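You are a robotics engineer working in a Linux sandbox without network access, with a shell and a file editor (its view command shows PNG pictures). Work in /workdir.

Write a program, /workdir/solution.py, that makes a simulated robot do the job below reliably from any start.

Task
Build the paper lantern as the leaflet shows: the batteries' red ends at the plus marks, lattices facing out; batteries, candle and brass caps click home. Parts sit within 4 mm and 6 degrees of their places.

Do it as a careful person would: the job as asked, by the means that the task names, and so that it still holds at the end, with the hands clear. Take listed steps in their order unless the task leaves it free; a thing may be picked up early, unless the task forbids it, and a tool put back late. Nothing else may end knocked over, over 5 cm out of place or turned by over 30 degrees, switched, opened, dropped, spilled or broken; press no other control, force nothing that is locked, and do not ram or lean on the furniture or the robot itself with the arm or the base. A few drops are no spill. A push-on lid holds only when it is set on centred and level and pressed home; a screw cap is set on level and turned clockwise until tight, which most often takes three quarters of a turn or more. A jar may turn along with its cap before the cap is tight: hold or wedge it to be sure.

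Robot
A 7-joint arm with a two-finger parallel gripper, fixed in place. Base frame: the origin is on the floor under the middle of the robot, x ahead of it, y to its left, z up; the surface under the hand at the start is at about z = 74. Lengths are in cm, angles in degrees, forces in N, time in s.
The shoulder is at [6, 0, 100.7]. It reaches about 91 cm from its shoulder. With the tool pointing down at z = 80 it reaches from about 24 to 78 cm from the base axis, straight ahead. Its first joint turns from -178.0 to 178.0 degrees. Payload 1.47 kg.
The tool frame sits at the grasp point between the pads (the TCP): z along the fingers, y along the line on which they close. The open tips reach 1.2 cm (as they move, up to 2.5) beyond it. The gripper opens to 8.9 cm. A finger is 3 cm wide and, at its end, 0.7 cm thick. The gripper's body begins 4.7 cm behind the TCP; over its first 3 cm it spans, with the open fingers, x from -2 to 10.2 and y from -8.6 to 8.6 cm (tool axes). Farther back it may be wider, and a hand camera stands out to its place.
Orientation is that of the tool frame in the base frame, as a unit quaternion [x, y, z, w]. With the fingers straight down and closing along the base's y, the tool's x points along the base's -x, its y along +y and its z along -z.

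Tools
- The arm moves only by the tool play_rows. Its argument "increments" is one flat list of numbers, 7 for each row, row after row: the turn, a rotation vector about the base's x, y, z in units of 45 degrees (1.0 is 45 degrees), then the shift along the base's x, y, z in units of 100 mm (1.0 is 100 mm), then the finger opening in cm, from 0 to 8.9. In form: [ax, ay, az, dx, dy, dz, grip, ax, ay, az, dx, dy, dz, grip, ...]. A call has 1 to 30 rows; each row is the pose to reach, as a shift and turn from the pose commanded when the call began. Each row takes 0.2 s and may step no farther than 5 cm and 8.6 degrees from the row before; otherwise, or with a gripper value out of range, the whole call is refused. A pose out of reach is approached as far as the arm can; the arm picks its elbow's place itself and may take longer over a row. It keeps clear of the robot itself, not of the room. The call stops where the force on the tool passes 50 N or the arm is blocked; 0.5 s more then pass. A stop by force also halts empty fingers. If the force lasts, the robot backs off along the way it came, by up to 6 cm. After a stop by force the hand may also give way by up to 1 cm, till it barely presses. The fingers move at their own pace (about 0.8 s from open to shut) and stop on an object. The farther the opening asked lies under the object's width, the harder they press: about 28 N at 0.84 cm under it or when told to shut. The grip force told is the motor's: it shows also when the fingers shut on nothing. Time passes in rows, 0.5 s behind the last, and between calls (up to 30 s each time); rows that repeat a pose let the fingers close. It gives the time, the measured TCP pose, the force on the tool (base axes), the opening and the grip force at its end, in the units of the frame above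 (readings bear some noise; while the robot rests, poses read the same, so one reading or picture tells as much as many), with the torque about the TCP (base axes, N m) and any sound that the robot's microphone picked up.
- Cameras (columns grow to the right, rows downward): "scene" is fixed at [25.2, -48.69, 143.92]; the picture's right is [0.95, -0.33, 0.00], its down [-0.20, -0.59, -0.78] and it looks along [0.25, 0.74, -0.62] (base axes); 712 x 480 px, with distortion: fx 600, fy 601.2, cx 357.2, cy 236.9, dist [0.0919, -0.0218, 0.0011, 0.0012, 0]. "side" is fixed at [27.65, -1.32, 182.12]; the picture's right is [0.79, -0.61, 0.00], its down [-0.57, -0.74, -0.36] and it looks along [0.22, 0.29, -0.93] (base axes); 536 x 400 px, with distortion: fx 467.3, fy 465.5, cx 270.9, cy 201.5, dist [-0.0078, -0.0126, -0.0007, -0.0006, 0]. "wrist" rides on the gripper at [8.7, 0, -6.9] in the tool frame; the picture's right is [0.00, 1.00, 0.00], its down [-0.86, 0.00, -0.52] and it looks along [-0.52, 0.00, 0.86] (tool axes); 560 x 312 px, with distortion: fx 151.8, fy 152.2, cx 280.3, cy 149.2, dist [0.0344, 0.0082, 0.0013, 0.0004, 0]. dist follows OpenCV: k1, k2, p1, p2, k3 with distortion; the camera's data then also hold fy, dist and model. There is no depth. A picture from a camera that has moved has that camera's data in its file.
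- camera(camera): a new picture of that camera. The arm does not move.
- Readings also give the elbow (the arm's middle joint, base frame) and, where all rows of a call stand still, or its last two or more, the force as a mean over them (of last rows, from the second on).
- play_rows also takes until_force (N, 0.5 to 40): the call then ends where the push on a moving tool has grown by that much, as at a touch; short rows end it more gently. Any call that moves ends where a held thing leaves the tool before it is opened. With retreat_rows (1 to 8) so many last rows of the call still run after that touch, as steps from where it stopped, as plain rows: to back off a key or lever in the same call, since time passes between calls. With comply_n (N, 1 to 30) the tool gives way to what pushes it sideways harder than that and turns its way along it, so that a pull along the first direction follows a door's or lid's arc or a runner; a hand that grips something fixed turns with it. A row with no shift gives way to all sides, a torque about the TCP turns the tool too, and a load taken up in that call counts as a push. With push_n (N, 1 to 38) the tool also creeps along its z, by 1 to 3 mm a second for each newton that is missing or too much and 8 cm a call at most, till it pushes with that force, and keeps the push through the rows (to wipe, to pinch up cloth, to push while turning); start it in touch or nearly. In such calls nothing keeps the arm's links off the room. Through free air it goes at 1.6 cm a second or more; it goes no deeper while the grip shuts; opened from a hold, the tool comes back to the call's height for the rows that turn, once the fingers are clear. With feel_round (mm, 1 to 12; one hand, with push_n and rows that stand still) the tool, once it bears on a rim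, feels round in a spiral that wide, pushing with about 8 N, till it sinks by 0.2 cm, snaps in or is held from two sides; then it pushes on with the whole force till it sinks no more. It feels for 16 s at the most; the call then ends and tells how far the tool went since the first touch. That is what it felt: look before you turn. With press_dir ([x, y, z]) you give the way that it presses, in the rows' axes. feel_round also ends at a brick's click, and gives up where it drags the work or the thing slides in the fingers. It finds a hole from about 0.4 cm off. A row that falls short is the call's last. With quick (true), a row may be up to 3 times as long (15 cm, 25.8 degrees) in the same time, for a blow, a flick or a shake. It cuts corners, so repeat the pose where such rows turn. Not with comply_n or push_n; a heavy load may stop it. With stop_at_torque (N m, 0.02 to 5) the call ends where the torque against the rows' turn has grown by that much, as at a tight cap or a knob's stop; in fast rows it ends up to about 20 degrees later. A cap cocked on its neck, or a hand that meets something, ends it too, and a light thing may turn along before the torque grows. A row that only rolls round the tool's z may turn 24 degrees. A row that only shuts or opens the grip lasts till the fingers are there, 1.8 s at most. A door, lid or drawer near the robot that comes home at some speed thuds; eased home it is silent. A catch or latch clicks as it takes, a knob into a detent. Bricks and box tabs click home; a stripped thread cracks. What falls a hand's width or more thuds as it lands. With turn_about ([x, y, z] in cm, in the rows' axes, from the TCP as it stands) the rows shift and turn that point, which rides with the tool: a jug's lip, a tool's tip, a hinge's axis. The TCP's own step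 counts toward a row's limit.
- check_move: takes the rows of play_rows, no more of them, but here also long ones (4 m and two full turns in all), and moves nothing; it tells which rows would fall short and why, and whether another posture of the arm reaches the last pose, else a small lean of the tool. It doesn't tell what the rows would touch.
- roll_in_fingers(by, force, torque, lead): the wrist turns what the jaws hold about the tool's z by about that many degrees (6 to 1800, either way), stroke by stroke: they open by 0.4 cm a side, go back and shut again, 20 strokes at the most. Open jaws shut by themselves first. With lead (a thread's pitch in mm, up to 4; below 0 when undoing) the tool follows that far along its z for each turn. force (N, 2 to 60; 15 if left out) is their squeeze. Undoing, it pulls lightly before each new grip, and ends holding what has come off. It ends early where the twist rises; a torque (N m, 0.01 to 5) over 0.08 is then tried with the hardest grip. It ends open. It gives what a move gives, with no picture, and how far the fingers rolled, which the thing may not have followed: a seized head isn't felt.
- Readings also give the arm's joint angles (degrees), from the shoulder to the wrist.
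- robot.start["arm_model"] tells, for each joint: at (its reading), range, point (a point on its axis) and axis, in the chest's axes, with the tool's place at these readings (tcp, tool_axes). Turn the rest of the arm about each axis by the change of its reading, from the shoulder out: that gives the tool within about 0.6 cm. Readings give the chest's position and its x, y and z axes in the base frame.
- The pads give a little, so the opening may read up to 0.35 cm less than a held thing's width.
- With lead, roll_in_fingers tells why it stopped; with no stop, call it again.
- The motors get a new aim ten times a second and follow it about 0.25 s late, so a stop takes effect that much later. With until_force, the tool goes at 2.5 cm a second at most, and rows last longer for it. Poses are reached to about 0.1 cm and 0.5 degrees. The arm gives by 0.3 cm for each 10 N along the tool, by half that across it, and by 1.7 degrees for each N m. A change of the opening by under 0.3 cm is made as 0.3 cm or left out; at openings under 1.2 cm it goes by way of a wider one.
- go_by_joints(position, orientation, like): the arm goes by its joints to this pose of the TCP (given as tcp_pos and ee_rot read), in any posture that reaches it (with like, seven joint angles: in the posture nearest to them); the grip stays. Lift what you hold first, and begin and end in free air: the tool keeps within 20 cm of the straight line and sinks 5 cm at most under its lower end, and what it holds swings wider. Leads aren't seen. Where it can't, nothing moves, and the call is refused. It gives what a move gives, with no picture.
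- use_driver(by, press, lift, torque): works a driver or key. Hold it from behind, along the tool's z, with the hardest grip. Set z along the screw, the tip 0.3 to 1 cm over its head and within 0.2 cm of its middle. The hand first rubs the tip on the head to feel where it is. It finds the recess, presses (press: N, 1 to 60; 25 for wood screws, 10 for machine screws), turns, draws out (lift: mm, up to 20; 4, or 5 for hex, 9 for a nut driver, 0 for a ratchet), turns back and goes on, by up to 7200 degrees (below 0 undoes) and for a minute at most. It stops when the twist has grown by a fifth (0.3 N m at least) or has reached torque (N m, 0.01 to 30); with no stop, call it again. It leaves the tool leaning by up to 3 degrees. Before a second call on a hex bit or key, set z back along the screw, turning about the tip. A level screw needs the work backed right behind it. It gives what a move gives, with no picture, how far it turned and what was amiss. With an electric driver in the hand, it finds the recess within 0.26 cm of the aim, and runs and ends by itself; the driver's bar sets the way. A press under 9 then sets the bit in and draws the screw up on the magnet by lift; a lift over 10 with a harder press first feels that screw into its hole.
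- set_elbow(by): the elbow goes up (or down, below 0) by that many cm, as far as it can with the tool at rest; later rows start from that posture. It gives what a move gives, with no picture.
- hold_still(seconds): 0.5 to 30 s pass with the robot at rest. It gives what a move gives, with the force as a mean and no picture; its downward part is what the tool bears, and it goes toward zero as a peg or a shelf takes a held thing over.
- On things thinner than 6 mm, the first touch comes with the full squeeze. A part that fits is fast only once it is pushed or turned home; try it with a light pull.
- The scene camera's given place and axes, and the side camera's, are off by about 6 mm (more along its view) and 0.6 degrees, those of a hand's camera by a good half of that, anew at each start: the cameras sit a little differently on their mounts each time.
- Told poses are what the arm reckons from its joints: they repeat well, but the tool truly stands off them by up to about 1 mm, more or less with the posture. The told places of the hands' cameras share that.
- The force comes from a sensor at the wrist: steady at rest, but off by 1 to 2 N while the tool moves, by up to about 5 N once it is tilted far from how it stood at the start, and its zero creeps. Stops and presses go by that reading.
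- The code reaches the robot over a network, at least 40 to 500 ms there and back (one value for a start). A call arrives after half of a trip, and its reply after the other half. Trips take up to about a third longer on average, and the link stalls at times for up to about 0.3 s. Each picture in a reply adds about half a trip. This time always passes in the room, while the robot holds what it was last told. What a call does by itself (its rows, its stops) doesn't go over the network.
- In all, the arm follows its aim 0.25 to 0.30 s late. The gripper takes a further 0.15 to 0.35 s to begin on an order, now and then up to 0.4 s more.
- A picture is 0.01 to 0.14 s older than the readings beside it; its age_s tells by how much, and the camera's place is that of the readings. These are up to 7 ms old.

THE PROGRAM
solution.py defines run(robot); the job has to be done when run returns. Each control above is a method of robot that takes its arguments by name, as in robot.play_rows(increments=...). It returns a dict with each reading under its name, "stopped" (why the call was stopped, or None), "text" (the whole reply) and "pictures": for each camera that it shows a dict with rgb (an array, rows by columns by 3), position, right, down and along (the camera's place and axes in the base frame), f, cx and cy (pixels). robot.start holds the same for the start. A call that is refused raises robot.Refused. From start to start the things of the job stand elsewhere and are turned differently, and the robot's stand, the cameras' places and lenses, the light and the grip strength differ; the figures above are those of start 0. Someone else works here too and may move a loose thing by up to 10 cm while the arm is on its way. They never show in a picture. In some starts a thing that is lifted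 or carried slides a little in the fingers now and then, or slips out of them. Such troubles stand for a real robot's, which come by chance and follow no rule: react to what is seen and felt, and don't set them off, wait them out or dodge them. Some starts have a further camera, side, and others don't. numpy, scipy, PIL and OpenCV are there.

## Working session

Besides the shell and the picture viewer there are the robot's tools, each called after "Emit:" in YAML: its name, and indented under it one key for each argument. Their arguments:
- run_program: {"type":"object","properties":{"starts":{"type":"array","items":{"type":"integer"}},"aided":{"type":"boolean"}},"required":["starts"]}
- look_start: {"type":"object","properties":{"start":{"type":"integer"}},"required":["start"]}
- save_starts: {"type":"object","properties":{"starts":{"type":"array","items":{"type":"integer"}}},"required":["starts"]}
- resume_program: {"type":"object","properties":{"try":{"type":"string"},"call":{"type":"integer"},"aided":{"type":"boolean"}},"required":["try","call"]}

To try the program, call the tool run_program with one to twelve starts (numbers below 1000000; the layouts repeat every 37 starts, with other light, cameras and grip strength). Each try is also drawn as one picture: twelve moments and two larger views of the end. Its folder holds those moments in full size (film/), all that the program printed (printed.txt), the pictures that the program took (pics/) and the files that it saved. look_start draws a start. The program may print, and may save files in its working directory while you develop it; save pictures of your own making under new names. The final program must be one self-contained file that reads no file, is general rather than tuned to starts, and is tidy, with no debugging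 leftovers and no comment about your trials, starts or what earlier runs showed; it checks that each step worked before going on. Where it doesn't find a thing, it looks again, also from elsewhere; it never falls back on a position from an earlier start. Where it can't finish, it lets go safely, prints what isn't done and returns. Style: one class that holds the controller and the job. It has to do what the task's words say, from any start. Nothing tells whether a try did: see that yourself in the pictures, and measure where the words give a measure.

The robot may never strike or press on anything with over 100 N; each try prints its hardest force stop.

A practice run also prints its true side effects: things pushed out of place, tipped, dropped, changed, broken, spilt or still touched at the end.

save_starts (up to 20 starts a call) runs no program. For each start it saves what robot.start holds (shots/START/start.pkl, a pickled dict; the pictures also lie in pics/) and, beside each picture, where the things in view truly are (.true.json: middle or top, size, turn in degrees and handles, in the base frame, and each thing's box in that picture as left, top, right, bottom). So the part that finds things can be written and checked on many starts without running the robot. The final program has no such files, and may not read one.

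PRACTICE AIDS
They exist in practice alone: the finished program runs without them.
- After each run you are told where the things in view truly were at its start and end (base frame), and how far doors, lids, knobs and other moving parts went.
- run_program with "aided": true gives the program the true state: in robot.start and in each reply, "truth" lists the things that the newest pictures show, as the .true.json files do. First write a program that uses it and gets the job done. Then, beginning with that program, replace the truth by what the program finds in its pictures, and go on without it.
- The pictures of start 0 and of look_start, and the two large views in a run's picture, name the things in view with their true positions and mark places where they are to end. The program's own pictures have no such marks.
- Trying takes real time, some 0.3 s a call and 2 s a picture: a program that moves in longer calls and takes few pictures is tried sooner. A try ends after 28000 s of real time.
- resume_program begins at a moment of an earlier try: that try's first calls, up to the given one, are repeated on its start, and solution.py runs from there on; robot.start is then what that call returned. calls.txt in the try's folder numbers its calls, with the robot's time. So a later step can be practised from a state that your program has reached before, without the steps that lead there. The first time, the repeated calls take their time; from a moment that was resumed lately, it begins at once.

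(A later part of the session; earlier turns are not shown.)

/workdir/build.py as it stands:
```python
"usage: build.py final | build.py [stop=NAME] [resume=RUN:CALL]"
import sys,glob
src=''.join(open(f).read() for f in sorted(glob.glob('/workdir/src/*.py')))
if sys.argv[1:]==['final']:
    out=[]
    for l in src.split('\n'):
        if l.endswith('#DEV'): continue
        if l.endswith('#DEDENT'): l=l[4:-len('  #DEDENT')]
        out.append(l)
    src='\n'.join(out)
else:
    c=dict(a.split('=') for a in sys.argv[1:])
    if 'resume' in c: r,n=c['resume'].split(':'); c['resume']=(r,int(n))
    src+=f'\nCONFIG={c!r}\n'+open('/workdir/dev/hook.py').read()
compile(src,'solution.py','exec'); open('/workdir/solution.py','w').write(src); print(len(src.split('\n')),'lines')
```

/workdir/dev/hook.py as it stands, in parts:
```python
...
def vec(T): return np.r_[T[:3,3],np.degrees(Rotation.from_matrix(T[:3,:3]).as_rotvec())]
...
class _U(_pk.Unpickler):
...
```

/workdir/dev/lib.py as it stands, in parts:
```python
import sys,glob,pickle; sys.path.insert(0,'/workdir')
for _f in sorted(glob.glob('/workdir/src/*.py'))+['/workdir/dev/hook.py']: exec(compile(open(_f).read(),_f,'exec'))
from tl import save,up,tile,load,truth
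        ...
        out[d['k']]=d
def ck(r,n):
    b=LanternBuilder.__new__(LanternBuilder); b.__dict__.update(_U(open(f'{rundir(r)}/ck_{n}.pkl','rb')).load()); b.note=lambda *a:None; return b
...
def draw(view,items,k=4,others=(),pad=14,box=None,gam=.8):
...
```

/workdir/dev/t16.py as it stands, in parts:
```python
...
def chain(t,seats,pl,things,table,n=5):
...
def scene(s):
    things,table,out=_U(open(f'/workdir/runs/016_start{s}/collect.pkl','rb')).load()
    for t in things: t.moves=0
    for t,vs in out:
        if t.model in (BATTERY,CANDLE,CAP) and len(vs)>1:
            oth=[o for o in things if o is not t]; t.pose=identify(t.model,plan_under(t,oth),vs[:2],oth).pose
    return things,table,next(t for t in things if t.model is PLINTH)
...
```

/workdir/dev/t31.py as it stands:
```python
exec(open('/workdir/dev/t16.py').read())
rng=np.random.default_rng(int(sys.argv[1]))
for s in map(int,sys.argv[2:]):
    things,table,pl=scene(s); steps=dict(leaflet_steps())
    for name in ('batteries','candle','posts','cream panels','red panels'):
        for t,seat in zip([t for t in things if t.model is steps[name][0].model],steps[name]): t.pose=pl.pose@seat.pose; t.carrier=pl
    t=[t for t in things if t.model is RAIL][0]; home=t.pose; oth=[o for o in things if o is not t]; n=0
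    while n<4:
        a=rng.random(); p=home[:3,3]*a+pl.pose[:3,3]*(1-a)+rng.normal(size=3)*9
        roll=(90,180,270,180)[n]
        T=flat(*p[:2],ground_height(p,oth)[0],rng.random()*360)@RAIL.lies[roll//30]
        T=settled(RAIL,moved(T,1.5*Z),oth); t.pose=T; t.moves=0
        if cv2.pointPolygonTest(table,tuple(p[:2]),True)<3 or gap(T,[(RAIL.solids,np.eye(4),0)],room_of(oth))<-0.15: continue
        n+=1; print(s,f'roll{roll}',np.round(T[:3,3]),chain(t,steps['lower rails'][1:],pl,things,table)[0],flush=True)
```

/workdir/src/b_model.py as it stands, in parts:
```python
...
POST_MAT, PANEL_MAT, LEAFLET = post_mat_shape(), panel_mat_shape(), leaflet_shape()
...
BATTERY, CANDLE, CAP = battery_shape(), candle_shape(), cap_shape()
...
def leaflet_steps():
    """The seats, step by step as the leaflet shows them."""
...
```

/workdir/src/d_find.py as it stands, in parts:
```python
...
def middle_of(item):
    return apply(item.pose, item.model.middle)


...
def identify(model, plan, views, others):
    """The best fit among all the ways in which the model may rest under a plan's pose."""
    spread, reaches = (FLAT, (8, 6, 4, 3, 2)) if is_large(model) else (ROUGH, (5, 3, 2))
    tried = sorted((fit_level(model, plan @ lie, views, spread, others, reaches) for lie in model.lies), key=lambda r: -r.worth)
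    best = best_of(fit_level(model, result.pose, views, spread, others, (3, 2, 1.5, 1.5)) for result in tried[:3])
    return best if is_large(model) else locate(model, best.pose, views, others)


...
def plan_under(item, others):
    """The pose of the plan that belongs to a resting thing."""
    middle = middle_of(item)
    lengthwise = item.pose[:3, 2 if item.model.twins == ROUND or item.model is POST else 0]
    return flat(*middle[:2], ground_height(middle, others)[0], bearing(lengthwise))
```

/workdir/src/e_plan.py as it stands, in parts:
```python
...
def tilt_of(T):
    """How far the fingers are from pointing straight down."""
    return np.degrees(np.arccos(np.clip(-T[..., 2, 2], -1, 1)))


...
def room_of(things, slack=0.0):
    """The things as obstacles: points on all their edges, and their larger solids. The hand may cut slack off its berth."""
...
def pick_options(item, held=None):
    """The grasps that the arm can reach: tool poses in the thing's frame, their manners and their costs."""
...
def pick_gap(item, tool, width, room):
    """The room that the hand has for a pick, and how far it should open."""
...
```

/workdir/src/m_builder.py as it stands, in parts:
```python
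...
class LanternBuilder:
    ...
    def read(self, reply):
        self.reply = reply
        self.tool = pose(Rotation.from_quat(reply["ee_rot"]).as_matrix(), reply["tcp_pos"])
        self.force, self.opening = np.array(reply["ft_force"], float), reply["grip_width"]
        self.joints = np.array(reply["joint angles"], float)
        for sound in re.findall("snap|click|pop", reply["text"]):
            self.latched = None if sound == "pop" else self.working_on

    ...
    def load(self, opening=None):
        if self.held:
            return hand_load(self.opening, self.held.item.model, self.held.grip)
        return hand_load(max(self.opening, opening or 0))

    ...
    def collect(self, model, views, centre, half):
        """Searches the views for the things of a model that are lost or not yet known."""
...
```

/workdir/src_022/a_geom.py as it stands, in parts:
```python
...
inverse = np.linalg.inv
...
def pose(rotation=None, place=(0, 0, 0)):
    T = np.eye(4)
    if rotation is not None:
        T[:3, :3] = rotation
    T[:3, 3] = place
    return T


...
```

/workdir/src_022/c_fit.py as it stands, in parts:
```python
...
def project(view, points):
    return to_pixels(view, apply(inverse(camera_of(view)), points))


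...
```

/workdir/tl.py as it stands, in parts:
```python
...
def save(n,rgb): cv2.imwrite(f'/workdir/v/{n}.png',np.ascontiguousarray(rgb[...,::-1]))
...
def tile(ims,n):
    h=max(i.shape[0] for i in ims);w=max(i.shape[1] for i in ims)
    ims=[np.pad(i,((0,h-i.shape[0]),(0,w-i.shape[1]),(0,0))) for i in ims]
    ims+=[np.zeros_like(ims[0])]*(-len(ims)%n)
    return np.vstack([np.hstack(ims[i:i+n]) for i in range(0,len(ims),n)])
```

```bash
cd /workdir && sed -i 's/    for t in things: t.moves=0/    for t in things: t.moves=0; t.shunned=[]/' dev/t16.py && sed -i 's/def ck(r,n):/def ck(r,n):\n    b=ck0(r,n)\n    for t in b.things: t.__dict__.setdefault("shunned",[])\n    return b\ndef ck0(r,n):/' dev/lib.py && (timeout 550 python dev/t31.py 1 2 4 7 & timeout 550 python dev/t16.py 2 3 4 6 7 8 9 10 20 26 27 33 > /tmp/t16.txt; wait; cat /tmp/t16.txt)
```

```text
2 roll90 [ 57. -37.  76.] rail r63 stage6.4(45/41) seat8.1(45/45)
2 roll180 [ 27. -36.  77.] rail r42 stage7.4(44/45) seat6.9(45/45)
2 roll270 [ 47. -29.  76.] rail r50 stage7.6(45/44) seat8.0(45/45)
2 roll180 [ 29. -35.  77.] rail r42 stage7.4(37/52) seat6.9(45/45)
4 roll90 [ 37. -33.  77.] rail r45 stage6.5(38/51) stage9.0(23/57) seat1.0
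4 roll180 [36. -3. 75.] rail r30 stage1.8 stage0.4 stage0.4 NONE(1s) at[36.  46.  74.6] z[ 0.  0. -1.]
4 roll270 [ 36. -33.  77.] rail r45 stage6.9(45/45) stage9.5(23/57) seat1.0
4 roll180 [ 39. -31.  77.] rail r45 stage7.4(37/52) seat6.7(52/37)
7 roll90 [50. 16. 77.] rail r46 stage8.0(38/51) seat8.8(37/52)
7 roll180 [35. 30. 75.] rail r42 stage8.6(38/52) seat6.5(52/37)
7 roll270 [22. 34. 75.] rail r38 NONE(0s) at[22.29 34.02 75.  ] z[ 0.38 -0.92 -0.  ]
7 roll180 [52. 24. 76.] rail r52 stage6.8(37/52) seat6.5(45/45)
2 batt r58 seat5.8(23/26); cand r62 stage8.0(27/58) seat0.6; cap r34 stage2.1 stage7.5(8/58) seat1.1
3 batt r67 stage2.4 seat3.0(0/14); post r75 seat3.7(23/22); post r79 seat6.4(37/38); rail r54 stage5.5(27/0) seat1.1; rail r62 NONE(1s) at[67.39  7.01 74.73] z[ 0.14  0.1  -0.98]; rail r66 stage5.0(18/0) seat0.8
4 cand r63 stage2.0 seat8.9(45/45)
6 batt r54 stage2.3 seat1.3; cand r54 stage4.7(37/43) seat0.7
7 batt r51 stage2.2 seat1.6; cand r60 stage2.0 stage4.6(37/43) seat0.7; crea r74 seat4.4(23/22)
8 cand r59 stage7.5(23/58) seat0.6
9 batt r60 stage2.4 seat1.7; batt r74 stage2.4 seat2.3; cand r59 stage1.9 stage6.1(22/58) seat0.6; rail r57 seat3.6(18/0); cap r49 stage3.7(8/0) stage7.3(7/58) seat1.1
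10 cand r59 stage5.5(37/43) seat0.6; rail r44 seat4.1(9/0); rail r48 seat3.9(9/0)
20 batt r68 seat4.3(0/24); cand r60 stage4.5(30/0)[8s] stage5.1(38/43) seat0.7; rail r51 seat4.2(10/0)
26 batt r66 stage0.9 seat1.3; batt r75 stage5.1(15/0) seat1.2; cand r68 stage4.8(38/43) seat0.6; post r77 seat5.2(30/30); rail r60 seat4.0(11/0); cap r48 stage3.6(20/0) stage7.4(8/58) seat1.2
27 batt r51 stage2.7 seat1.7; cand r55 stage1.0 stage4.7(37/43) seat0.6; rail r44 stage3.6(5/0) seat0.7
33 batt r57 stage1.2 seat1.6; batt r80 stage4.5(23/0) seat1.9; cand r67 stage0.7 stage4.5(37/43) seat0.6; post r73 seat3.6(7/7); crea r73 seat4.1(15/15); cap r69 NONE(0s) at[ 4.38 69.37 74.74] z[ 0.74 -0.67  0.06]; cap r75 seat4.5(15/15); cap r54 stage2.7 stage0.6 stage0.6 stage7.0(8/58) seat1.3
```

```bash
cd /workdir && sed 's#/workdir/src/#/workdir/src_022/#' dev/lib.py > dev/lib_old.py && sed 's#dev/lib.py#dev/lib_old.py#' dev/t16.py > /tmp/t16.py && timeout 500 python /tmp/t16.py 3 33 2; cat > dev/t32.py <<'E'
exec(open('/workdir/dev/t16.py').read())
things,table,pl=scene(33)
t=min([t for t in things if t.model is CAP],key=lambda t:np.linalg.norm(t.pose[:2,3]-(4.38,69.37)))
oth=[o for o in things if o is not t]
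for o in oth:
    d=np.linalg.norm(room_of([o]).points-middle_of(t),axis=1).min()
    if d<14: print(o.model.name,round(d,1),middle_of(o))
print(middle_of(t), len(pick_options(t)[0]))
v=[vs for tt,vs in _U(open(f'/workdir/runs/016_start33/collect.pkl','rb')).load()[2] if np.linalg.norm(tt.pose[:2,3]-(4.38,69.37))<3][0]
save(tile([draw(x,[(CAP,t.pose)],300,pad=50) for x in v],3),'t1') if 0 else cv2.imwrite('v/t1.png',np.hstack([cv2.resize(draw(x,[(CAP,t.pose)],3,pad=50),(330,330)) for x in v])[...,::-1])
E
python dev/t32.py
```

```text
3 batt r67 stage2.4 seat3.0(0/14); post r75 seat3.6(23/22); post r79 seat6.4(37/38); rail r54 seat3.9(26/0); rail r62 NONE(0s) at[67.39  7.01 74.73] z[ 0.14  0.1  -0.98]; rail r66 NONE(1s) at[71.18 10.4  75.2 ] z[ 0.23  0.18 -0.96]
33 batt r57 stage1.2 seat1.6; batt r80 stage4.5(23/0) seat1.7; cand r67 stage0.6 stage4.5(37/43) seat0.6; crea r73 seat4.2(15/15); cap r69 NONE(0s) at[ 4.38 69.37 74.74] z[ 0.74 -0.67  0.06]; cap r75 seat4.5(15/15); cap r54 stage2.7 stage7.4(8/58) seat1.1
2 batt r58 seat5.8(23/26); cand r62 stage7.1(22/58) seat0.6; cap r34 stage2.1 stage7.5(8/58) seat1.1
mat of the panels 1.5 [16.71 62.07 75.12]
cream panel 3.7 [12.   67.5  80.77]
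cream panel 10.7 [16.95 72.45 80.77]
cap 11.2 [13.65 60.43 75.74]
cap 6.1 [ 7.96 75.03 74.91]
[ 5.05 68.76 74.79] 100
```

```bash
cd /workdir && cat > dev/t32.py <<'E'
exec(open('/workdir/dev/t16.py').read())
things,table,pl=scene(33)
t=min([t for t in things if t.model is CAP],key=lambda t:np.linalg.norm(t.pose[:2,3]-(4.38,69.37)))
steps=dict(leaflet_steps())
things=[o for o in things if o.model not in PANELS]
oth=[o for o in things if o is not t]
g,m,c=pick_options(t); room=room_of(oth)
gs=np.array([pick_gap(t,t.pose@g[k],m[k].width,room)[0] for k in range(len(g))])
for k in np.argsort(-gs)[:8]: print(round(gs[k],2),round(c[k],1),m[k].width,tilt_of(t.pose@g[k]).round(),vec(g[k]))
print(chain(t,steps['brass caps'],pl,things,table)[0])
mat=[o for o in things if o.model is PANEL_MAT][0]; print(vec(inverse(mat.pose)@t.pose),(inverse(mat.pose)@t.pose)[:3,2])
E
python dev/t32.py
```

```text
0 1.6 1.64 3.0 [-2.    0.02  0.7   0.34 90.   -0.34]
0 1.9 1.64 3.0 [-2.15  0.02  0.7   0.34 90.   -0.34]
0 2.0 1.64 3.0 [-2.    0.02  0.1   0.34 90.   -0.34]
0 2.2 1.64 3.0 [-2.15  0.02  0.1   0.34 90.   -0.34]
0 1.8 1.64 3.0 [-2.    0.02  1.3   0.34 90.   -0.34]
0 2.0 1.64 3.0 [-2.15  0.02  1.3   0.34 90.   -0.34]
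0 2.5 1.64 3.0 [-2.    0.02 -0.4   0.34 90.   -0.34]
0 2.7 1.64 3.0 [-2.15  0.02 -0.4   0.34 90.   -0.34]
cap r69 NONE(0s) at[ 4.38 69.37 74.74] z[ 0.74 -0.67  0.06]
[-13.86  -3.56  -0.18  -1.91  86.27   2.76] [1.   0.05 0.06]
```

```bash
cd /workdir && cat >> dev/t32.py <<'E'
th,_,out=_U(open(f'/workdir/runs/016_start33/collect.pkl','rb')).load()
tt,v=[(tt,vs) for tt,vs in out if np.linalg.norm(tt.pose[:2,3]-(4.38,69.37))<3][0]
oth=[o for o in th if o is not tt]
for vs in (v[:2],v):
  r=identify(CAP,plan_under(tt,oth),vs,oth); print(len(vs),r.score,r.colour,middle_of(r),r.pose[:3,2],middle_of(tt),tt.pose[:3,2])
cv2.imwrite('v/t1.png',np.hstack([cv2.resize(draw(x,[(CAP,t.pose),(PANEL_MAT,mat.pose)],4,box=np.r_[(c:=project(x,middle_of(t)[None])[0].clip(45,(515,267)))-45,c+45].astype(int)),(360,360)) for x in v])[...,::-1])
E
python dev/t32.py | tail -2
```

```text
2 0.3637879894667755 0.00032130571643385536 [ 5.05 68.76 74.79] [ 0.74 -0.67  0.06] [ 5.4  68.87 75.76] [-0.05  0.02  1.  ]
3 0.34014049394006707 0.00021472209661876064 [ 5.01 68.7  74.74] [ 0.75 -0.66  0.06] [ 5.4  68.87 75.76] [-0.05  0.02  1.  ]
```

View /workdir/v/t1.png

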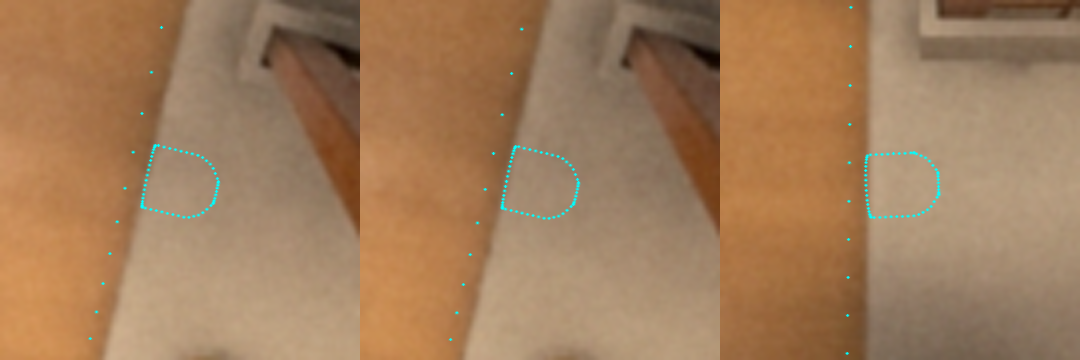

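```bash
cd /workdir && python build.py && rm -rf src_024 && cp -r src src_024
```

```text
2149 lines
```

Emit:
run_program:
  starts: [17,18,19,21,22,23,24,25,26,27,28,29]
  aided: true

```text
start 17: the program ran to its end; ended at 400 s after 182 calls; force stops 0; side effects: none; picture: runs/024_start17/film.png
truly, at the start (base frame, cm): lantern plinth middle [46.7, -10.9, 76.0], turned -63.0 degrees; grooved post middle [52.0, -30.0, 83.0], turned -90.0 degrees; grooved post middle [52.0, -36.5, 83.0], turned -90.0 degrees; grooved post middle [52.0, -43.0, 83.0], turned -90.0 degrees; grooved post middle [52.0, -49.5, 83.0], turned -90.0 degrees; cream lattice panel middle [47.0, 29.6, 80.7], turned -95.0 degrees; red lattice panel middle [45.7, 15.2, 80.7], turned -95.0 degrees; cream lattice panel middle [54.0, 28.9, 80.7], turned -95.0 degrees; red lattice panel middle [52.6, 14.6, 80.7], turned -95.0 degrees; top rail middle [31.6, -34.3, 75.4], turned -90.0 degrees; top rail middle [42.5, -54.9, 75.1], turned -2.0 degrees; top rail middle [41.6, -34.3, 75.4], turned -90.0 degrees; top rail middle [46.6, -34.3, 75.4], turned -90.0 degrees; lantern roof middle [32.2, 9.9, 77.1], turned 171.0 degrees; lantern battery middle [38.5, -46.4, 75.5], turned 1.0 degrees; lantern battery middle [27.6, -53.9, 75.2], turned -2.0 degrees
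truly, at the end (base frame, cm): lantern plinth middle [46.7, -10.9, 76.0], turned -63.0 degrees; grooved post middle [52.0, -30.0, 83.0], turned -90.0 degrees; grooved post middle [52.0, -36.5, 83.0], turned -90.0 degrees; grooved post middle [52.0, -43.0, 83.0], turned -90.0 degrees; grooved post middle [52.0, -49.5, 83.0], turned -90.0 degrees; cream lattice panel middle [47.0, 29.6, 80.7], turned -95.0 degrees; red lattice panel middle [45.7, 15.2, 80.7], turned -95.0 degrees; cream lattice panel middle [54.0, 28.9, 80.7], turned -95.0 degrees; red lattice panel middle [52.6, 14.6, 80.7], turned -95.0 degrees; top rail middle [31.6, -34.3, 75.4], turned -90.0 degrees; top rail middle [42.5, -54.9, 75.1], turned -2.0 degrees; top rail middle [41.6, -34.3, 75.4], turned -90.0 degrees; top rail middle [46.6, -34.3, 75.4], turned -90.0 degrees; lantern roof middle [32.2, 9.9, 77.1], turned 171.0 degrees; lantern battery middle [49.8, -9.4, 77.9], turned -63.0 degrees; lantern battery middle [43.8, -12.6, 77.9], turned -63.0 degrees
139 326s TROUBLE a candle slipped out of the fingers
150 347s SHORT stopped in row 7: the held thing left the tool; the commanded pose is now the measured one
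157 357s TROUBLE there is no way to take a candle
161 364s TROUBLE there is no way to take a candle
165 370s TROUBLE there is no way to take a candle
169 376s TROUBLE there is no way to take a candle
Stopped: there is no way to take a candle
Not done: candle, posts, cream panels, red panels, lower rails, upper rails, brass caps, roof

start 18: the program ran to its end; ended at 1195 s after 620 calls; force stops 0; side effects: none; picture: runs/024_start18/film.png
truly, at the start (base frame, cm): lantern plinth middle [42.3, -2.5, 76.0], turned 56.0 degrees; grooved post middle [50.1, -26.6, 83.0], turned -98.0 degrees; grooved post middle [49.3, -33.1, 83.0], turned -98.0 degrees; grooved post middle [48.4, -39.5, 83.0], turned -98.0 degrees; grooved post middle [47.5, -46.0, 83.0], turned -98.0 degrees; cream lattice panel middle [42.3, 32.9, 80.7], turned -93.0 degrees; red lattice panel middle [41.5, 18.5, 80.7], turned -93.0 degrees; cream lattice panel middle [49.2, 32.6, 80.7], turned -93.0 degrees; red lattice panel middle [48.5, 18.2, 80.7], turned -93.0 degrees; top rail middle [24.1, -31.2, 74.6], turned -96.0 degrees; top rail middle [34.3, -28.8, 75.4], turned -98.0 degrees; top rail middle [39.3, -29.5, 75.4], turned -98.0 degrees; top rail middle [44.2, -30.2, 75.4], turned -98.0 degrees; lantern roof middle [29.8, 16.7, 77.1], turned -99.0 degrees; lantern battery middle [31.9, -54.4, 74.7], turned 156.0 degrees; lantern battery middle [38.9, -42.7, 75.5], turned -60.0 degrees
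truly, at the end (base frame, cm): lantern plinth middle [42.3, -2.5, 76.0], turned 56.0 degrees; grooved post middle [34.0, -4.0, 83.0], turned -34.0 degrees; grooved post middle [43.9, -10.8, 83.0], turned 56.0 degrees; grooved post middle [50.7, -0.9, 83.0], turned 146.0 degrees; grooved post middle [40.8, 5.9, 83.0], turned -124.0 degrees; cream lattice panel middle [47.3, -5.8, 82.7], turned 56.0 degrees; red lattice panel middle [39.0, -7.4, 82.7], turned -34.0 degrees; cream lattice panel middle [37.4, 1.0, 82.7], turned -124.0 degrees; red lattice panel middle [45.8, 2.4, 82.7], turned 146.0 degrees; top rail middle [37.4, 0.9, 89.4], turned 56.0 degrees; top rail middle [47.2, -5.9, 89.4], turned 56.0 degrees; top rail middle [38.9, -7.5, 89.4], turned 145.0 degrees; top rail middle [45.7, 2.4, 89.4], turned -34.0 degrees; lantern roof middle [42.3, -2.4, 91.7], turned -124.0 degrees; lantern battery middle [39.6, -0.5, 77.9], turned 56.0 degrees; lantern battery middle [45.2, -4.3, 77.9], turned 56.0 degrees
364 737s TROUBLE the fingers met something at a rail
376 754s MAKING ROOM rail
532 1046s MISHAP a cap slipped out of the fingers
532 1046s TROUBLE a cap slipped out of the fingers
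The lantern is built.
620 1195s END cpu 85

start 19: the program ran to its end; ended at 347 s after 190 calls; force stops 0; side effects: none; picture: runs/024_start19/film.png
truly, at the start (base frame, cm): lantern plinth middle [36.9, 36.2, 76.0], turned -138.0 degrees; grooved post middle [58.6, 32.4, 83.0], turned -40.0 degrees; grooved post middle [63.6, 28.2, 83.0], turned -40.0 degrees; grooved post middle [68.6, 24.1, 83.0], turned -40.0 degrees; grooved post middle [73.6, 19.9, 83.0], turned -40.0 degrees; cream lattice panel middle [12.4, 67.2, 80.7], turned -45.0 degrees; red lattice panel middle [22.6, 57.0, 80.7], turned -45.0 degrees; cream lattice panel middle [17.4, 72.1, 80.7], turned -45.0 degrees; red lattice panel middle [27.6, 62.0, 80.7], turned -45.0 degrees; top rail middle [43.7, 14.0, 75.1], turned 135.0 degrees; top rail middle [52.1, 17.8, 75.4], turned -40.0 degrees; top rail middle [55.3, 21.7, 75.4], turned -40.0 degrees; top rail middle [58.5, 25.5, 75.4], turned -40.0 degrees; lantern roof middle [15.4, 46.1, 77.1], turned -104.0 degrees; lantern battery middle [61.0, 1.5, 75.5], turned -78.0 degrees; lantern battery middle [64.2, 8.6, 75.9], turned -40.0 degrees
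truly, at the end (base frame, cm): lantern plinth middle [36.9, 36.2, 76.0], turned -138.0 degrees; grooved post middle [58.6, 32.4, 83.0], turned -40.0 degrees; grooved post middle [63.6, 28.2, 83.0], turned -40.0 degrees; grooved post middle [68.6, 24.1, 83.0], turned -40.0 degrees; grooved post middle [73.6, 19.9, 83.0], turned -40.0 degrees; cream lattice panel middle [12.4, 67.2, 80.7], turned -45.0 degrees; red lattice panel middle [22.6, 57.0, 80.7], turned -45.0 degrees; cream lattice panel middle [17.4, 72.1, 80.7], turned -45.0 degrees; red lattice panel middle [27.6, 62.0, 80.7], turned -45.0 degrees; top rail middle [43.7, 14.0, 75.1], turned 135.0 degrees; top rail middle [52.1, 17.8, 75.4], turned -40.0 degrees; top rail middle [55.3, 21.7, 75.4], turned -40.0 degrees; top rail middle [58.5, 25.5, 75.4], turned -40.0 degrees; lantern roof middle [15.4, 46.1, 77.1], turned -104.0 degrees; lantern battery middle [34.7, 38.7, 78.0], turned -138.0 degrees; lantern battery middle [39.3, 33.7, 77.9], turned -138.0 degrees
161 303s TROUBLE there is no way to take a candle
165 309s TROUBLE there is no way to take a candle
169 314s TROUBLE there is no way to take a candle
173 320s TROUBLE there is no way to take a candle
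177 326s TROUBLE there is no way to take a candle
181 332s TROUBLE there is no way to take a candle
Stopped: there is no way to take a candle
Not done: candle, posts, cream panels, red panels, lower rails, upper rails, brass caps, roof

start 21: the program ran to its end; ended at 2289 s after 1068 calls; force stops 0; side effects: none; picture: runs/024_start21/film.png
truly, at the start (base frame, cm): lantern plinth middle [42.0, 36.9, 76.0], turned -37.0 degrees; grooved post middle [60.1, 30.5, 83.0], turned -45.0 degrees; grooved post middle [64.7, 25.9, 83.0], turned -45.0 degrees; grooved post middle [69.3, 21.3, 83.0], turned -45.0 degrees; grooved post middle [73.8, 16.6, 83.0], turned -45.0 degrees; cream lattice panel middle [15.3, 61.8, 80.7], turned -47.0 degrees; red lattice panel middle [25.0, 51.3, 80.7], turned -47.0 degrees; cream lattice panel middle [20.4, 66.6, 80.7], turned -47.0 degrees; red lattice panel middle [30.2, 56.0, 80.7], turned -47.0 degrees; top rail middle [58.1, -3.7, 74.6], turned -44.0 degrees; top rail middle [52.2, 16.6, 75.4], turned -45.0 degrees; top rail middle [55.8, 20.1, 75.4], turned -45.0 degrees; top rail middle [59.3, 23.7, 75.4], turned -45.0 degrees; lantern roof middle [20.1, 42.8, 77.1], turned -67.0 degrees; lantern battery middle [78.3, 5.9, 74.7], turned -120.0 degrees; lantern battery middle [63.6, 9.2, 75.5], turned 124.0 degrees
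truly, at the end (base frame, cm): lantern plinth middle [42.0, 36.9, 76.0], turned -37.0 degrees; grooved post middle [43.3, 28.5, 83.1], turned 53.0 degrees; grooved post middle [40.8, 45.3, 83.0], turned -127.0 degrees; grooved post middle [33.6, 35.7, 83.1], turned -37.0 degrees; grooved post middle [50.4, 38.1, 83.0], turned 143.0 degrees; cream lattice panel middle [45.6, 41.7, 82.7], turned 144.0 degrees; red lattice panel middle [46.9, 33.3, 82.7], turned 53.0 degrees; cream lattice panel middle [38.4, 32.1, 82.7], turned -37.0 degrees; red lattice panel middle [37.2, 40.5, 82.7], turned -127.0 degrees; top rail middle [45.7, 41.7, 89.4], turned -37.0 degrees; top rail middle [38.4, 32.1, 89.4], turned -37.0 degrees; top rail middle [37.2, 40.5, 89.4], turned 53.0 degrees; top rail middle [46.8, 33.3, 89.4], turned 53.0 degrees; lantern roof middle [41.9, 37.0, 91.7], turned -127.0 degrees; lantern battery middle [40.0, 34.2, 77.9], turned -37.0 degrees; lantern battery middle [44.0, 39.6, 77.9], turned -37.0 degrees
85 200s TROUBLE the fingers did not get hold of a battery
103 234s TROUBLE a battery slipped out of the fingers
667 1414s MISHAP a panel met something over its grooves
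670 1422s MISHAP a panel has slid in the fingers
711 1518s MISHAP a panel met something over its grooves
715 1524s MISHAP a panel met something over its grooves
The lantern is built.

start 22: the program ran to its end; ended at 1281 s after 658 calls; force stops 0; side effects: none; picture: runs/024_start22/film.png
truly, at the start (base frame, cm): lantern plinth middle [55.2, 9.1, 76.0], turned 167.0 degrees; grooved post middle [65.4, -14.1, 83.0], turned -103.0 degrees; grooved post middle [64.0, -20.4, 83.0], turned -103.0 degrees; grooved post middle [62.6, -26.8, 83.0], turned -103.0 degrees; grooved post middle [61.2, -33.1, 83.0], turned -103.0 degrees; cream lattice panel middle [56.3, 43.7, 80.7], turned -90.0 degrees; red lattice panel middle [56.3, 29.3, 80.7], turned -90.0 degrees; cream lattice panel middle [63.3, 43.7, 80.7], turned -90.0 degrees; red lattice panel middle [63.3, 29.3, 80.7], turned -90.0 degrees; top rail middle [44.6, -13.8, 75.4], turned -103.0 degrees; top rail middle [49.4, -12.9, 75.4], turned -109.0 degrees; top rail middle [54.3, -16.0, 75.4], turned -103.0 degrees; top rail middle [59.2, -17.1, 75.4], turned -103.0 degrees; lantern roof middle [45.8, 29.5, 77.1], turned -90.0 degrees; lantern battery middle [38.3, -26.0, 75.2], turned 163.0 degrees; lantern battery middle [52.8, -42.4, 74.7], turned -145.0 degrees
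truly, at the end (base frame, cm): lantern plinth middle [55.2, 9.1, 76.0], turned 167.0 degrees; grooved post middle [48.0, 4.6, 83.1], turned -12.0 degrees; grooved post middle [62.4, 13.7, 83.0], turned 167.0 degrees; grooved post middle [59.8, 2.0, 83.1], turned 77.0 degrees; grooved post middle [50.6, 16.3, 83.1], turned -102.0 degrees; cream lattice panel middle [54.0, 3.3, 82.7], turned -12.0 degrees; red lattice panel middle [61.1, 7.9, 82.7], turned 77.0 degrees; cream lattice panel middle [56.5, 15.0, 82.7], turned 168.0 degrees; red lattice panel middle [49.3, 10.5, 82.7], turned -102.0 degrees; top rail middle [53.9, 3.3, 89.4], turned -12.0 degrees; top rail middle [56.6, 15.0, 89.4], turned 167.0 degrees; top rail middle [49.4, 10.5, 89.4], turned 77.0 degrees; top rail middle [61.1, 7.8, 89.4], turned 77.0 degrees; lantern roof middle [55.2, 9.2, 91.7], turned -103.0 degrees; lantern battery middle [56.0, 12.4, 77.9], turned 167.0 degrees; electric candle middle [55.2, 9.1, 79.9], turned -156.0 degrees
426 853s MISHAP a rail does not sit in its place
426 853s TROUBLE a rail does not sit in its place
486 990s TROUBLE the fingers met something at a cap
The lantern is built.
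658 1281s END cpu 80

start 23: the program ran to its end; ended at 1250 s after 688 calls; force stops 0; side effects: none; picture: runs/024_start23/film.png
truly, at the start (base frame, cm): lantern plinth middle [46.5, 27.8, 76.0], turned 138.0 degrees; grooved post middle [61.8, 17.6, 83.0], turned -48.0 degrees; grooved post middle [66.2, 12.8, 83.0], turned -48.0 degrees; grooved post middle [70.6, 8.0, 83.0], turned -48.0 degrees; grooved post middle [74.9, 3.2, 83.0], turned -48.0 degrees; cream lattice panel middle [18.0, 55.9, 80.7], turned -43.0 degrees; red lattice panel middle [28.6, 46.1, 80.7], turned -43.0 degrees; cream lattice panel middle [22.7, 61.0, 80.7], turned -43.0 degrees; red lattice panel middle [33.3, 51.2, 80.7], turned -43.0 degrees; top rail middle [49.6, 0.8, 75.4], turned -48.0 degrees; top rail middle [48.9, 7.7, 75.4], turned 127.0 degrees; top rail middle [57.0, 7.5, 75.4], turned -48.0 degrees; top rail middle [60.7, 10.8, 75.4], turned -48.0 degrees; lantern roof middle [24.1, 33.7, 77.1], turned -171.0 degrees; lantern battery middle [60.3, -10.1, 75.9], turned -48.0 degrees; lantern battery middle [64.0, -6.7, 75.9], turned -48.0 degrees
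truly, at the end (base frame, cm): lantern plinth middle [46.6, 27.9, 76.0], turned 138.0 degrees; grooved post middle [46.9, 19.4, 83.1], turned 48.0 degrees; grooved post middle [46.1, 36.3, 83.0], turned -132.0 degrees; grooved post middle [38.1, 27.5, 83.0], turned -42.0 degrees; grooved post middle [55.0, 28.3, 83.0], turned 137.0 degrees; cream lattice panel middle [42.5, 23.4, 82.7], turned -43.0 degrees; red lattice panel middle [51.0, 23.8, 82.7], turned 48.0 degrees; cream lattice panel middle [50.6, 32.3, 82.7], turned 137.0 degrees; red lattice panel middle [42.1, 32.0, 82.7], turned -132.0 degrees; top rail middle [50.6, 32.3, 89.4], turned -42.0 degrees; top rail middle [42.5, 23.4, 89.4], turned 138.0 degrees; top rail middle [42.1, 31.9, 89.4], turned 48.0 degrees; top rail middle [51.1, 23.8, 89.4], turned 48.0 degrees; lantern roof middle [24.1, 33.7, 77.1], turned -171.0 degrees; lantern battery middle [44.3, 25.3, 77.9], turned 138.0 degrees; lantern battery middle [48.9, 30.3, 77.9], turned 138.0 degrees
140 242s MISHAP a battery did not go into its seat
527 990s MISHAP a cap slipped out of the fingers
527 990s TROUBLE a cap slipped out of the fingers
563 1050s TROUBLE a cap slipped out of the fingers
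661 1211s TROUBLE there is no way to take a cap
665 1216s TROUBLE there is no way to take a cap
Stopped: there is no way to take a cap
Not done: brass caps, roof

start 24: the program ran to its end; ended at 1164 s after 517 calls; force stops 0; side effects: none; picture: runs/024_start24/film.png
truly, at the start (base frame, cm): lantern plinth middle [34.7, 41.5, 76.0], turned -143.0 degrees; grooved post middle [49.9, 28.4, 83.0], turned -42.0 degrees; grooved post middle [54.7, 24.1, 83.0], turned -42.0 degrees; grooved post middle [59.5, 19.7, 83.0], turned -42.0 degrees; grooved post middle [64.3, 15.3, 83.0], turned -42.0 degrees; cream lattice panel middle [5.2, 67.7, 80.7], turned -46.0 degrees; red lattice panel middle [15.3, 57.4, 80.7], turned -46.0 degrees; cream lattice panel middle [10.2, 72.6, 80.7], turned -46.0 degrees; red lattice panel middle [20.3, 62.3, 80.7], turned -46.0 degrees; top rail middle [39.3, 10.4, 75.4], turned -42.0 degrees; top rail middle [42.7, 14.1, 75.4], turned -42.0 degrees; top rail middle [46.1, 17.8, 75.4], turned -42.0 degrees; top rail middle [49.4, 21.5, 75.4], turned -42.0 degrees; lantern roof middle [9.6, 44.4, 77.1], turned 90.0 degrees; lantern battery middle [67.6, 7.3, 74.7], turned -139.0 degrees; lantern battery middle [59.2, -4.0, 74.7], turned -10.0 degrees
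truly, at the end (base frame, cm): lantern plinth middle [34.7, 41.5, 76.0], turned -143.0 degrees; grooved post middle [33.5, 33.1, 83.0], turned 37.0 degrees; grooved post middle [35.9, 49.9, 83.0], turned -143.0 degrees; grooved post middle [43.1, 40.3, 83.0], turned 127.0 degrees; grooved post middle [26.3, 42.8, 83.0], turned -53.0 degrees; cream lattice panel middle [38.3, 36.8, 82.7], turned 37.0 degrees; red lattice panel middle [39.5, 45.1, 82.7], turned 126.0 degrees; cream lattice panel middle [31.1, 46.4, 82.7], turned -143.0 degrees; red lattice panel middle [29.9, 37.9, 82.7], turned -53.0 degrees; top rail middle [38.3, 36.7, 89.4], turned 37.0 degrees; top rail middle [31.2, 46.4, 89.4], turned 37.0 degrees; top rail middle [29.9, 38.0, 89.4], turned 127.0 degrees; top rail middle [39.6, 45.2, 89.4], turned 127.0 degrees; lantern roof middle [34.7, 41.6, 91.7], turned 37.0 degrees; lantern battery middle [36.8, 38.9, 77.9], turned -143.0 degrees; electric candle middle [34.7, 41.5, 79.9], turned -29.0 degrees
The lantern is built.
517 1164s END cpu 61

start 25: the program ran to its end; ended at 1145 s after 611 calls; force stops 0; side effects: none; picture: runs/024_start25/film.png
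truly, at the start (base frame, cm): lantern plinth middle [45.1, 30.8, 76.0], turned 166.0 degrees; grooved post middle [68.6, 22.6, 83.0], turned -51.0 degrees; grooved post middle [72.7, 17.6, 83.0], turned -51.0 degrees; grooved post middle [76.8, 12.6, 83.0], turned -51.0 degrees; grooved post middle [81.0, 7.5, 83.0], turned -51.0 degrees; cream lattice panel middle [21.8, 60.3, 80.7], turned -46.0 degrees; red lattice panel middle [31.8, 50.0, 80.7], turned -46.0 degrees; cream lattice panel middle [26.8, 65.2, 80.7], turned -46.0 degrees; red lattice panel middle [36.8, 54.9, 80.7], turned -46.0 degrees; top rail middle [55.5, 6.4, 75.4], turned -51.0 degrees; top rail middle [59.4, 9.5, 75.4], turned -51.0 degrees; top rail middle [63.3, 12.7, 75.4], turned -51.0 degrees; top rail middle [67.1, 15.9, 75.4], turned -51.0 degrees; lantern roof middle [24.2, 42.8, 77.1], turned -46.0 degrees; lantern battery middle [72.1, 6.1, 75.5], turned -151.0 degrees; lantern battery middle [69.6, -1.8, 75.9], turned -51.0 degrees
truly, at the end (base frame, cm): lantern plinth middle [45.1, 30.8, 76.0], turned 166.0 degrees; grooved post middle [49.5, 23.5, 83.0], turned 76.0 degrees; grooved post middle [37.9, 26.4, 83.1], turned -14.0 degrees; grooved post middle [40.8, 38.1, 83.1], turned -104.0 degrees; grooved post middle [52.4, 35.2, 83.0], turned 166.0 degrees; cream lattice panel middle [43.8, 25.0, 82.7], turned -14.0 degrees; red lattice panel middle [50.9, 29.3, 82.7], turned 76.0 degrees; cream lattice panel middle [46.6, 36.6, 82.7], turned 166.0 degrees; red lattice panel middle [39.3, 32.2, 82.7], turned -104.0 degrees; top rail middle [43.8, 24.9, 89.4], turned -14.0 degrees; top rail middle [46.7, 36.6, 89.4], turned -14.0 degrees; top rail middle [39.4,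 32.2, 89.4], turned 76.0 degrees; top rail middle [51.0, 29.3, 89.4], turned 76.0 degrees; lantern roof middle [45.2, 30.7, 91.7], turned -104.0 degrees; lantern battery middle [44.4, 27.4, 77.9], turned 166.0 degrees; lantern battery middle [46.1, 34.0, 77.9], turned 166.0 degrees
412 820s TROUBLE the fingers met something at a cap
540 1028s MISHAP a cap slipped out of the fingers
540 1028s TROUBLE a cap slipped out of the fingers
556 1060s MISHAP there is no way for the hand
556 1060s MISHAP there is no way for the hand
556 1060s MISHAP there is no way for the hand
The lantern is built.

start 26: the program ran to its end; ended at 982 s after 546 calls; force stops 0; side effects: none; picture: runs/024_start26/film.png
truly, at the start (base frame, cm): lantern plinth middle [60.3, -9.0, 76.0], turned -13.0 degrees; grooved post middle [67.3, -28.3, 83.0], turned -93.0 degrees; grooved post middle [67.0, -34.8, 83.0], turned -93.0 degrees; grooved post middle [66.7, -41.3, 83.0], turned -93.0 degrees; grooved post middle [66.4, -47.7, 83.0], turned -93.0 degrees; cream lattice panel middle [61.5, 27.6, 80.7], turned -81.0 degrees; red lattice panel middle [63.8, 13.4, 80.7], turned -81.0 degrees; cream lattice panel middle [68.4, 28.7, 80.7], turned -81.0 degrees; red lattice panel middle [70.7, 14.5, 80.7], turned -81.0 degrees; top rail middle [46.7, -31.7, 75.4], turned -93.0 degrees; top rail middle [51.8, -29.3, 75.4], turned 99.0 degrees; top rail middle [56.7, -32.1, 75.4], turned -93.0 degrees; top rail middle [61.7, -32.3, 75.4], turned -93.0 degrees; lantern roof middle [53.3, 10.1, 77.1], turned 147.0 degrees; lantern battery middle [58.6, -53.2, 74.7], turned -17.0 degrees; lantern battery middle [48.0, -51.0, 75.5], turned -107.0 degrees
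truly, at the end (base frame, cm): lantern plinth middle [60.3, -9.0, 76.0], turned -13.0 degrees; grooved post middle [53.1, -13.5, 83.0], turned -13.0 degrees; grooved post middle [67.0, -34.8, 83.0], turned -93.0 degrees; grooved post middle [67.4, -4.5, 83.0], turned 167.0 degrees; grooved post middle [55.8, -1.8, 83.0], turned -103.0 degrees; cream lattice panel middle [61.5, 27.6, 80.7], turned -81.0 degrees; red lattice panel middle [63.8, 13.4, 80.7], turned -81.0 degrees; cream lattice panel middle [68.4, 28.7, 80.7], turned -81.0 degrees; red lattice panel middle [70.7, 14.5, 80.7], turned -81.0 degrees; top rail middle [46.7, -31.7, 75.4], turned -93.0 degrees; top rail middle [51.8, -29.3, 75.4], turned 99.0 degrees; top rail middle [56.7, -32.1, 75.4], turned -93.0 degrees; top rail middle [61.7, -32.3, 75.4], turned -93.0 degrees; lantern roof middle [53.3, 10.1, 77.1], turned 147.0 degrees; lantern battery middle [59.6, -12.3, 77.9], turned -13.0 degrees; lantern battery middle [61.2, -5.7, 77.9], turned -13.0 degrees
205 367s TROUBLE a post slipped out of the fingers
286 512s TROUBLE a post was not found again
335 602s TROUBLE a post was not found again
381 683s TROUBLE a post was not found again
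426 761s TROUBLE a post was not found again
446 804s SHORT None
Stopped: a post was not found again
Not done: posts, cream panels, red panels, lower rails, upper rails, brass caps, roof

start 27: the program ran to its end; ended at 1042 s after 525 calls; force stops 0; side effects: none; picture: runs/024_start27/film.png
truly, at the start (base frame, cm): lantern plinth middle [45.4, 0.6, 76.0], turned -88.0 degrees; grooved post middle [49.6, -17.4, 83.0], turned -90.0 degrees; grooved post middle [49.6, -23.9, 83.0], turned -90.0 degrees; grooved post middle [49.6, -30.4, 83.0], turned -90.0 degrees; grooved post middle [49.6, -36.9, 83.0], turned -90.0 degrees; cream lattice panel middle [39.7, 37.4, 80.7], turned -85.0 degrees; red lattice panel middle [40.9, 23.1, 80.7], turned -85.0 degrees; cream lattice panel middle [46.7, 38.0, 80.7], turned -85.0 degrees; red lattice panel middle [47.9, 23.7, 80.7], turned -85.0 degrees; top rail middle [29.2, -21.7, 75.4], turned -90.0 degrees; top rail middle [34.2, -21.7, 75.4], turned -90.0 degrees; top rail middle [39.2, -21.7, 75.4], turned -90.0 degrees; top rail middle [44.2, -21.7, 75.4], turned -90.0 degrees; lantern roof middle [30.2, 25.7, 77.1], turned -95.0 degrees; lantern battery middle [27.0, -37.0, 75.5], turned -100.0 degrees; lantern battery middle [44.2, -33.5, 75.5], turned -137.0 degrees
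truly, at the end (base frame, cm): lantern plinth middle [40.7, 4.2, 76.0], turned -79.0 degrees; grooved post middle [35.9, -2.9, 83.1], turned 11.0 degrees; grooved post middle [45.5, 11.2, 83.0], turned -169.0 degrees; grooved post middle [33.7, 8.9, 83.1], turned -79.0 degrees; grooved post middle [47.7, -0.6, 83.0], turned 101.0 degrees; cream lattice panel middle [34.8, 3.0, 82.7], turned -80.0 degrees; red lattice panel middle [41.9, -1.8, 82.7], turned 11.0 degrees; cream lattice panel middle [46.6, 5.3, 82.7], turned 101.0 degrees; red lattice panel middle [39.6, 10.0, 82.7], turned -169.0 degrees; top rail middle [34.8, 3.0, 89.4], turned -79.0 degrees; top rail middle [46.6, 5.2, 89.4], turned -79.0 degrees; top rail middle [39.6, 10.0, 89.4], turned 11.0 degrees; top rail middle [41.9, -1.8, 89.4], turned 11.0 degrees; lantern roof middle [40.7, 4.1, 91.7], turned -169.0 degrees; lantern battery middle [44.0, 4.8, 77.9], turned -79.0 degrees; lantern battery middle [37.4, 3.5, 77.9], turned -79.0 degrees
The lantern is built.
525 1042s END cpu 60

start 28: the program ran to its end; ended at 1698 s after 775 calls; force stops 0; side effects: none; picture: runs/024_start28/film.png
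truly, at the start (base frame, cm): lantern plinth middle [48.7, 28.4, 76.0], turned 138.0 degrees; grooved post middle [66.5, 17.9, 83.0], turned -54.0 degrees; grooved post middle [70.3, 12.7, 83.0], turned -54.0 degrees; grooved post middle [74.2, 7.4, 83.0], turned -54.0 degrees; grooved post middle [78.0, 2.2, 83.0], turned -54.0 degrees; cream lattice panel middle [18.3, 56.6, 80.7], turned -42.0 degrees; red lattice panel middle [29.0, 46.9, 80.7], turned -42.0 degrees; cream lattice panel middle [23.0, 61.8, 80.7], turned -42.0 degrees; red lattice panel middle [33.7, 52.1, 80.7], turned -42.0 degrees; top rail middle [52.6, 2.4, 75.4], turned -54.0 degrees; top rail middle [56.6, 5.4, 75.4], turned -54.0 degrees; top rail middle [60.6, 8.3, 75.4], turned -54.0 degrees; top rail middle [64.7, 11.3, 75.4], turned -54.0 degrees; lantern roof middle [21.8, 39.3, 77.1], turned -42.0 degrees; lantern battery middle [63.2, -3.9, 75.5], turned 47.0 degrees; lantern battery middle [72.3, -9.4, 75.2], turned 151.0 degrees
truly, at the end (base frame, cm): lantern plinth middle [48.7, 28.4, 76.0], turned 138.0 degrees; grooved post middle [49.1, 19.9, 83.0], turned 48.0 degrees; grooved post middle [48.3, 36.9, 83.0], turned -133.0 degrees; grooved post middle [40.3, 28.0, 83.0], turned -43.0 degrees; grooved post middle [57.2, 28.8, 83.0], turned 137.0 degrees; cream lattice panel middle [44.6, 23.9, 82.7], turned -43.0 degrees; red lattice panel middle [53.1, 24.3, 82.7], turned 48.0 degrees; cream lattice panel middle [52.7, 32.8, 82.7], turned 137.0 degrees; red lattice panel middle [44.3, 32.5, 82.7], turned -132.0 degrees; top rail middle [44.7, 24.0, 89.4], turned -43.0 degrees; top rail middle [52.7, 32.8, 89.4], turned -43.0 degrees; top rail middle [44.3, 32.5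, 89.4], turned 48.0 degrees; top rail middle [53.1, 24.3, 89.4], turned 48.0 degrees; lantern roof middle [21.8, 39.3, 77.1], turned -42.0 degrees; lantern battery middle [51.1, 30.8, 77.9], turned 138.0 degrees; lantern battery middle [46.5, 25.8, 78.0], turned 138.0 degrees
395 858s MISHAP a rail does not sit in its place
395 858s TROUBLE a rail does not sit in its place
415 907s TROUBLE a rail could not be made out
439 963s TROUBLE a rail could not be made out
495 1082s TROUBLE a rail could not be made out
594 1294s TROUBLE a rail could not be made out
Stopped: a rail could not be made out
Not done: upper rails, brass caps, roof

start 29: the program ran to its end; ended at 1221 s after 564 calls; force stops 0; side effects: none; picture: runs/024_start29/film.png
truly, at the start (base frame, cm): lantern plinth middle [49.3, 0.5, 76.0], turned -89.0 degrees; grooved post middle [51.9, -14.4, 83.0], turned -89.0 degrees; grooved post middle [52.0, -20.9, 83.0], turned -89.0 degrees; grooved post middle [52.0, -27.4, 83.0], turned -89.0 degrees; grooved post middle [52.1, -33.9, 83.0], turned -89.0 degrees; cream lattice panel middle [48.8, 39.5, 80.7], turned -99.0 degrees; red lattice panel middle [46.6, 25.2, 80.7], turned -99.0 degrees; cream lattice panel middle [55.8, 38.4, 80.7], turned -99.0 degrees; red lattice panel middle [53.6, 24.2, 80.7], turned -99.0 degrees; top rail middle [30.5, -19.4, 75.4], turned 82.0 degrees; top rail middle [36.8, -8.5, 75.3], turned 88.0 degrees; top rail middle [41.5, -18.8, 75.4], turned -89.0 degrees; top rail middle [46.5, -18.8, 75.4], turned -89.0 degrees; lantern roof middle [38.2, 23.2, 77.1], turned -93.0 degrees; lantern battery middle [42.2, -40.2, 75.1], turned 112.0 degrees; lantern battery middle [31.2, -38.4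, 75.5], turned -56.0 degrees
truly, at the end (base frame, cm): lantern plinth middle [49.3, 0.5, 76.0], turned -89.0 degrees; grooved post middle [43.5, -5.7, 83.0], turned 2.0 degrees; grooved post middle [55.2, 6.7, 83.1], turned -179.0 degrees; grooved post middle [43.2, 6.3, 83.1], turned -88.0 degrees; grooved post middle [55.5, -5.3, 83.1], turned 92.0 degrees; cream lattice panel middle [43.3, 0.3, 82.7], turned -88.0 degrees; red lattice panel middle [49.5, -5.5, 82.7], turned 2.0 degrees; cream lattice panel middle [55.3, 0.7, 82.7], turned 92.0 degrees; top rail middle [43.3, 0.4, 89.4], turned 92.0 degrees; top rail middle [55.3, 0.7, 89.4], turned 91.0 degrees; top rail middle [49.2, 6.5, 89.4], turned 1.0 degrees; top rail middle [49.5, -5.5, 89.4], turned 2.0 degrees; lantern roof middle [49.3, 0.5, 91.7], turned -89.0 degrees; lantern battery middle [45.9, 0.5, 77.9], turned -89.0 degrees; lantern battery middle [52.7, 0.6, 77.9], turned -89.0 degrees; electric candle middle [49.3, 0.5, 79.9], turned 19.0 degrees
54 127s TROUBLE a battery slipped out of the fingers
482 1067s MISHAP a cap slipped out of the fingers
482 1067s TROUBLE a cap slipped out of the fingers
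The lantern is built.
564 1221s END cpu 67
```

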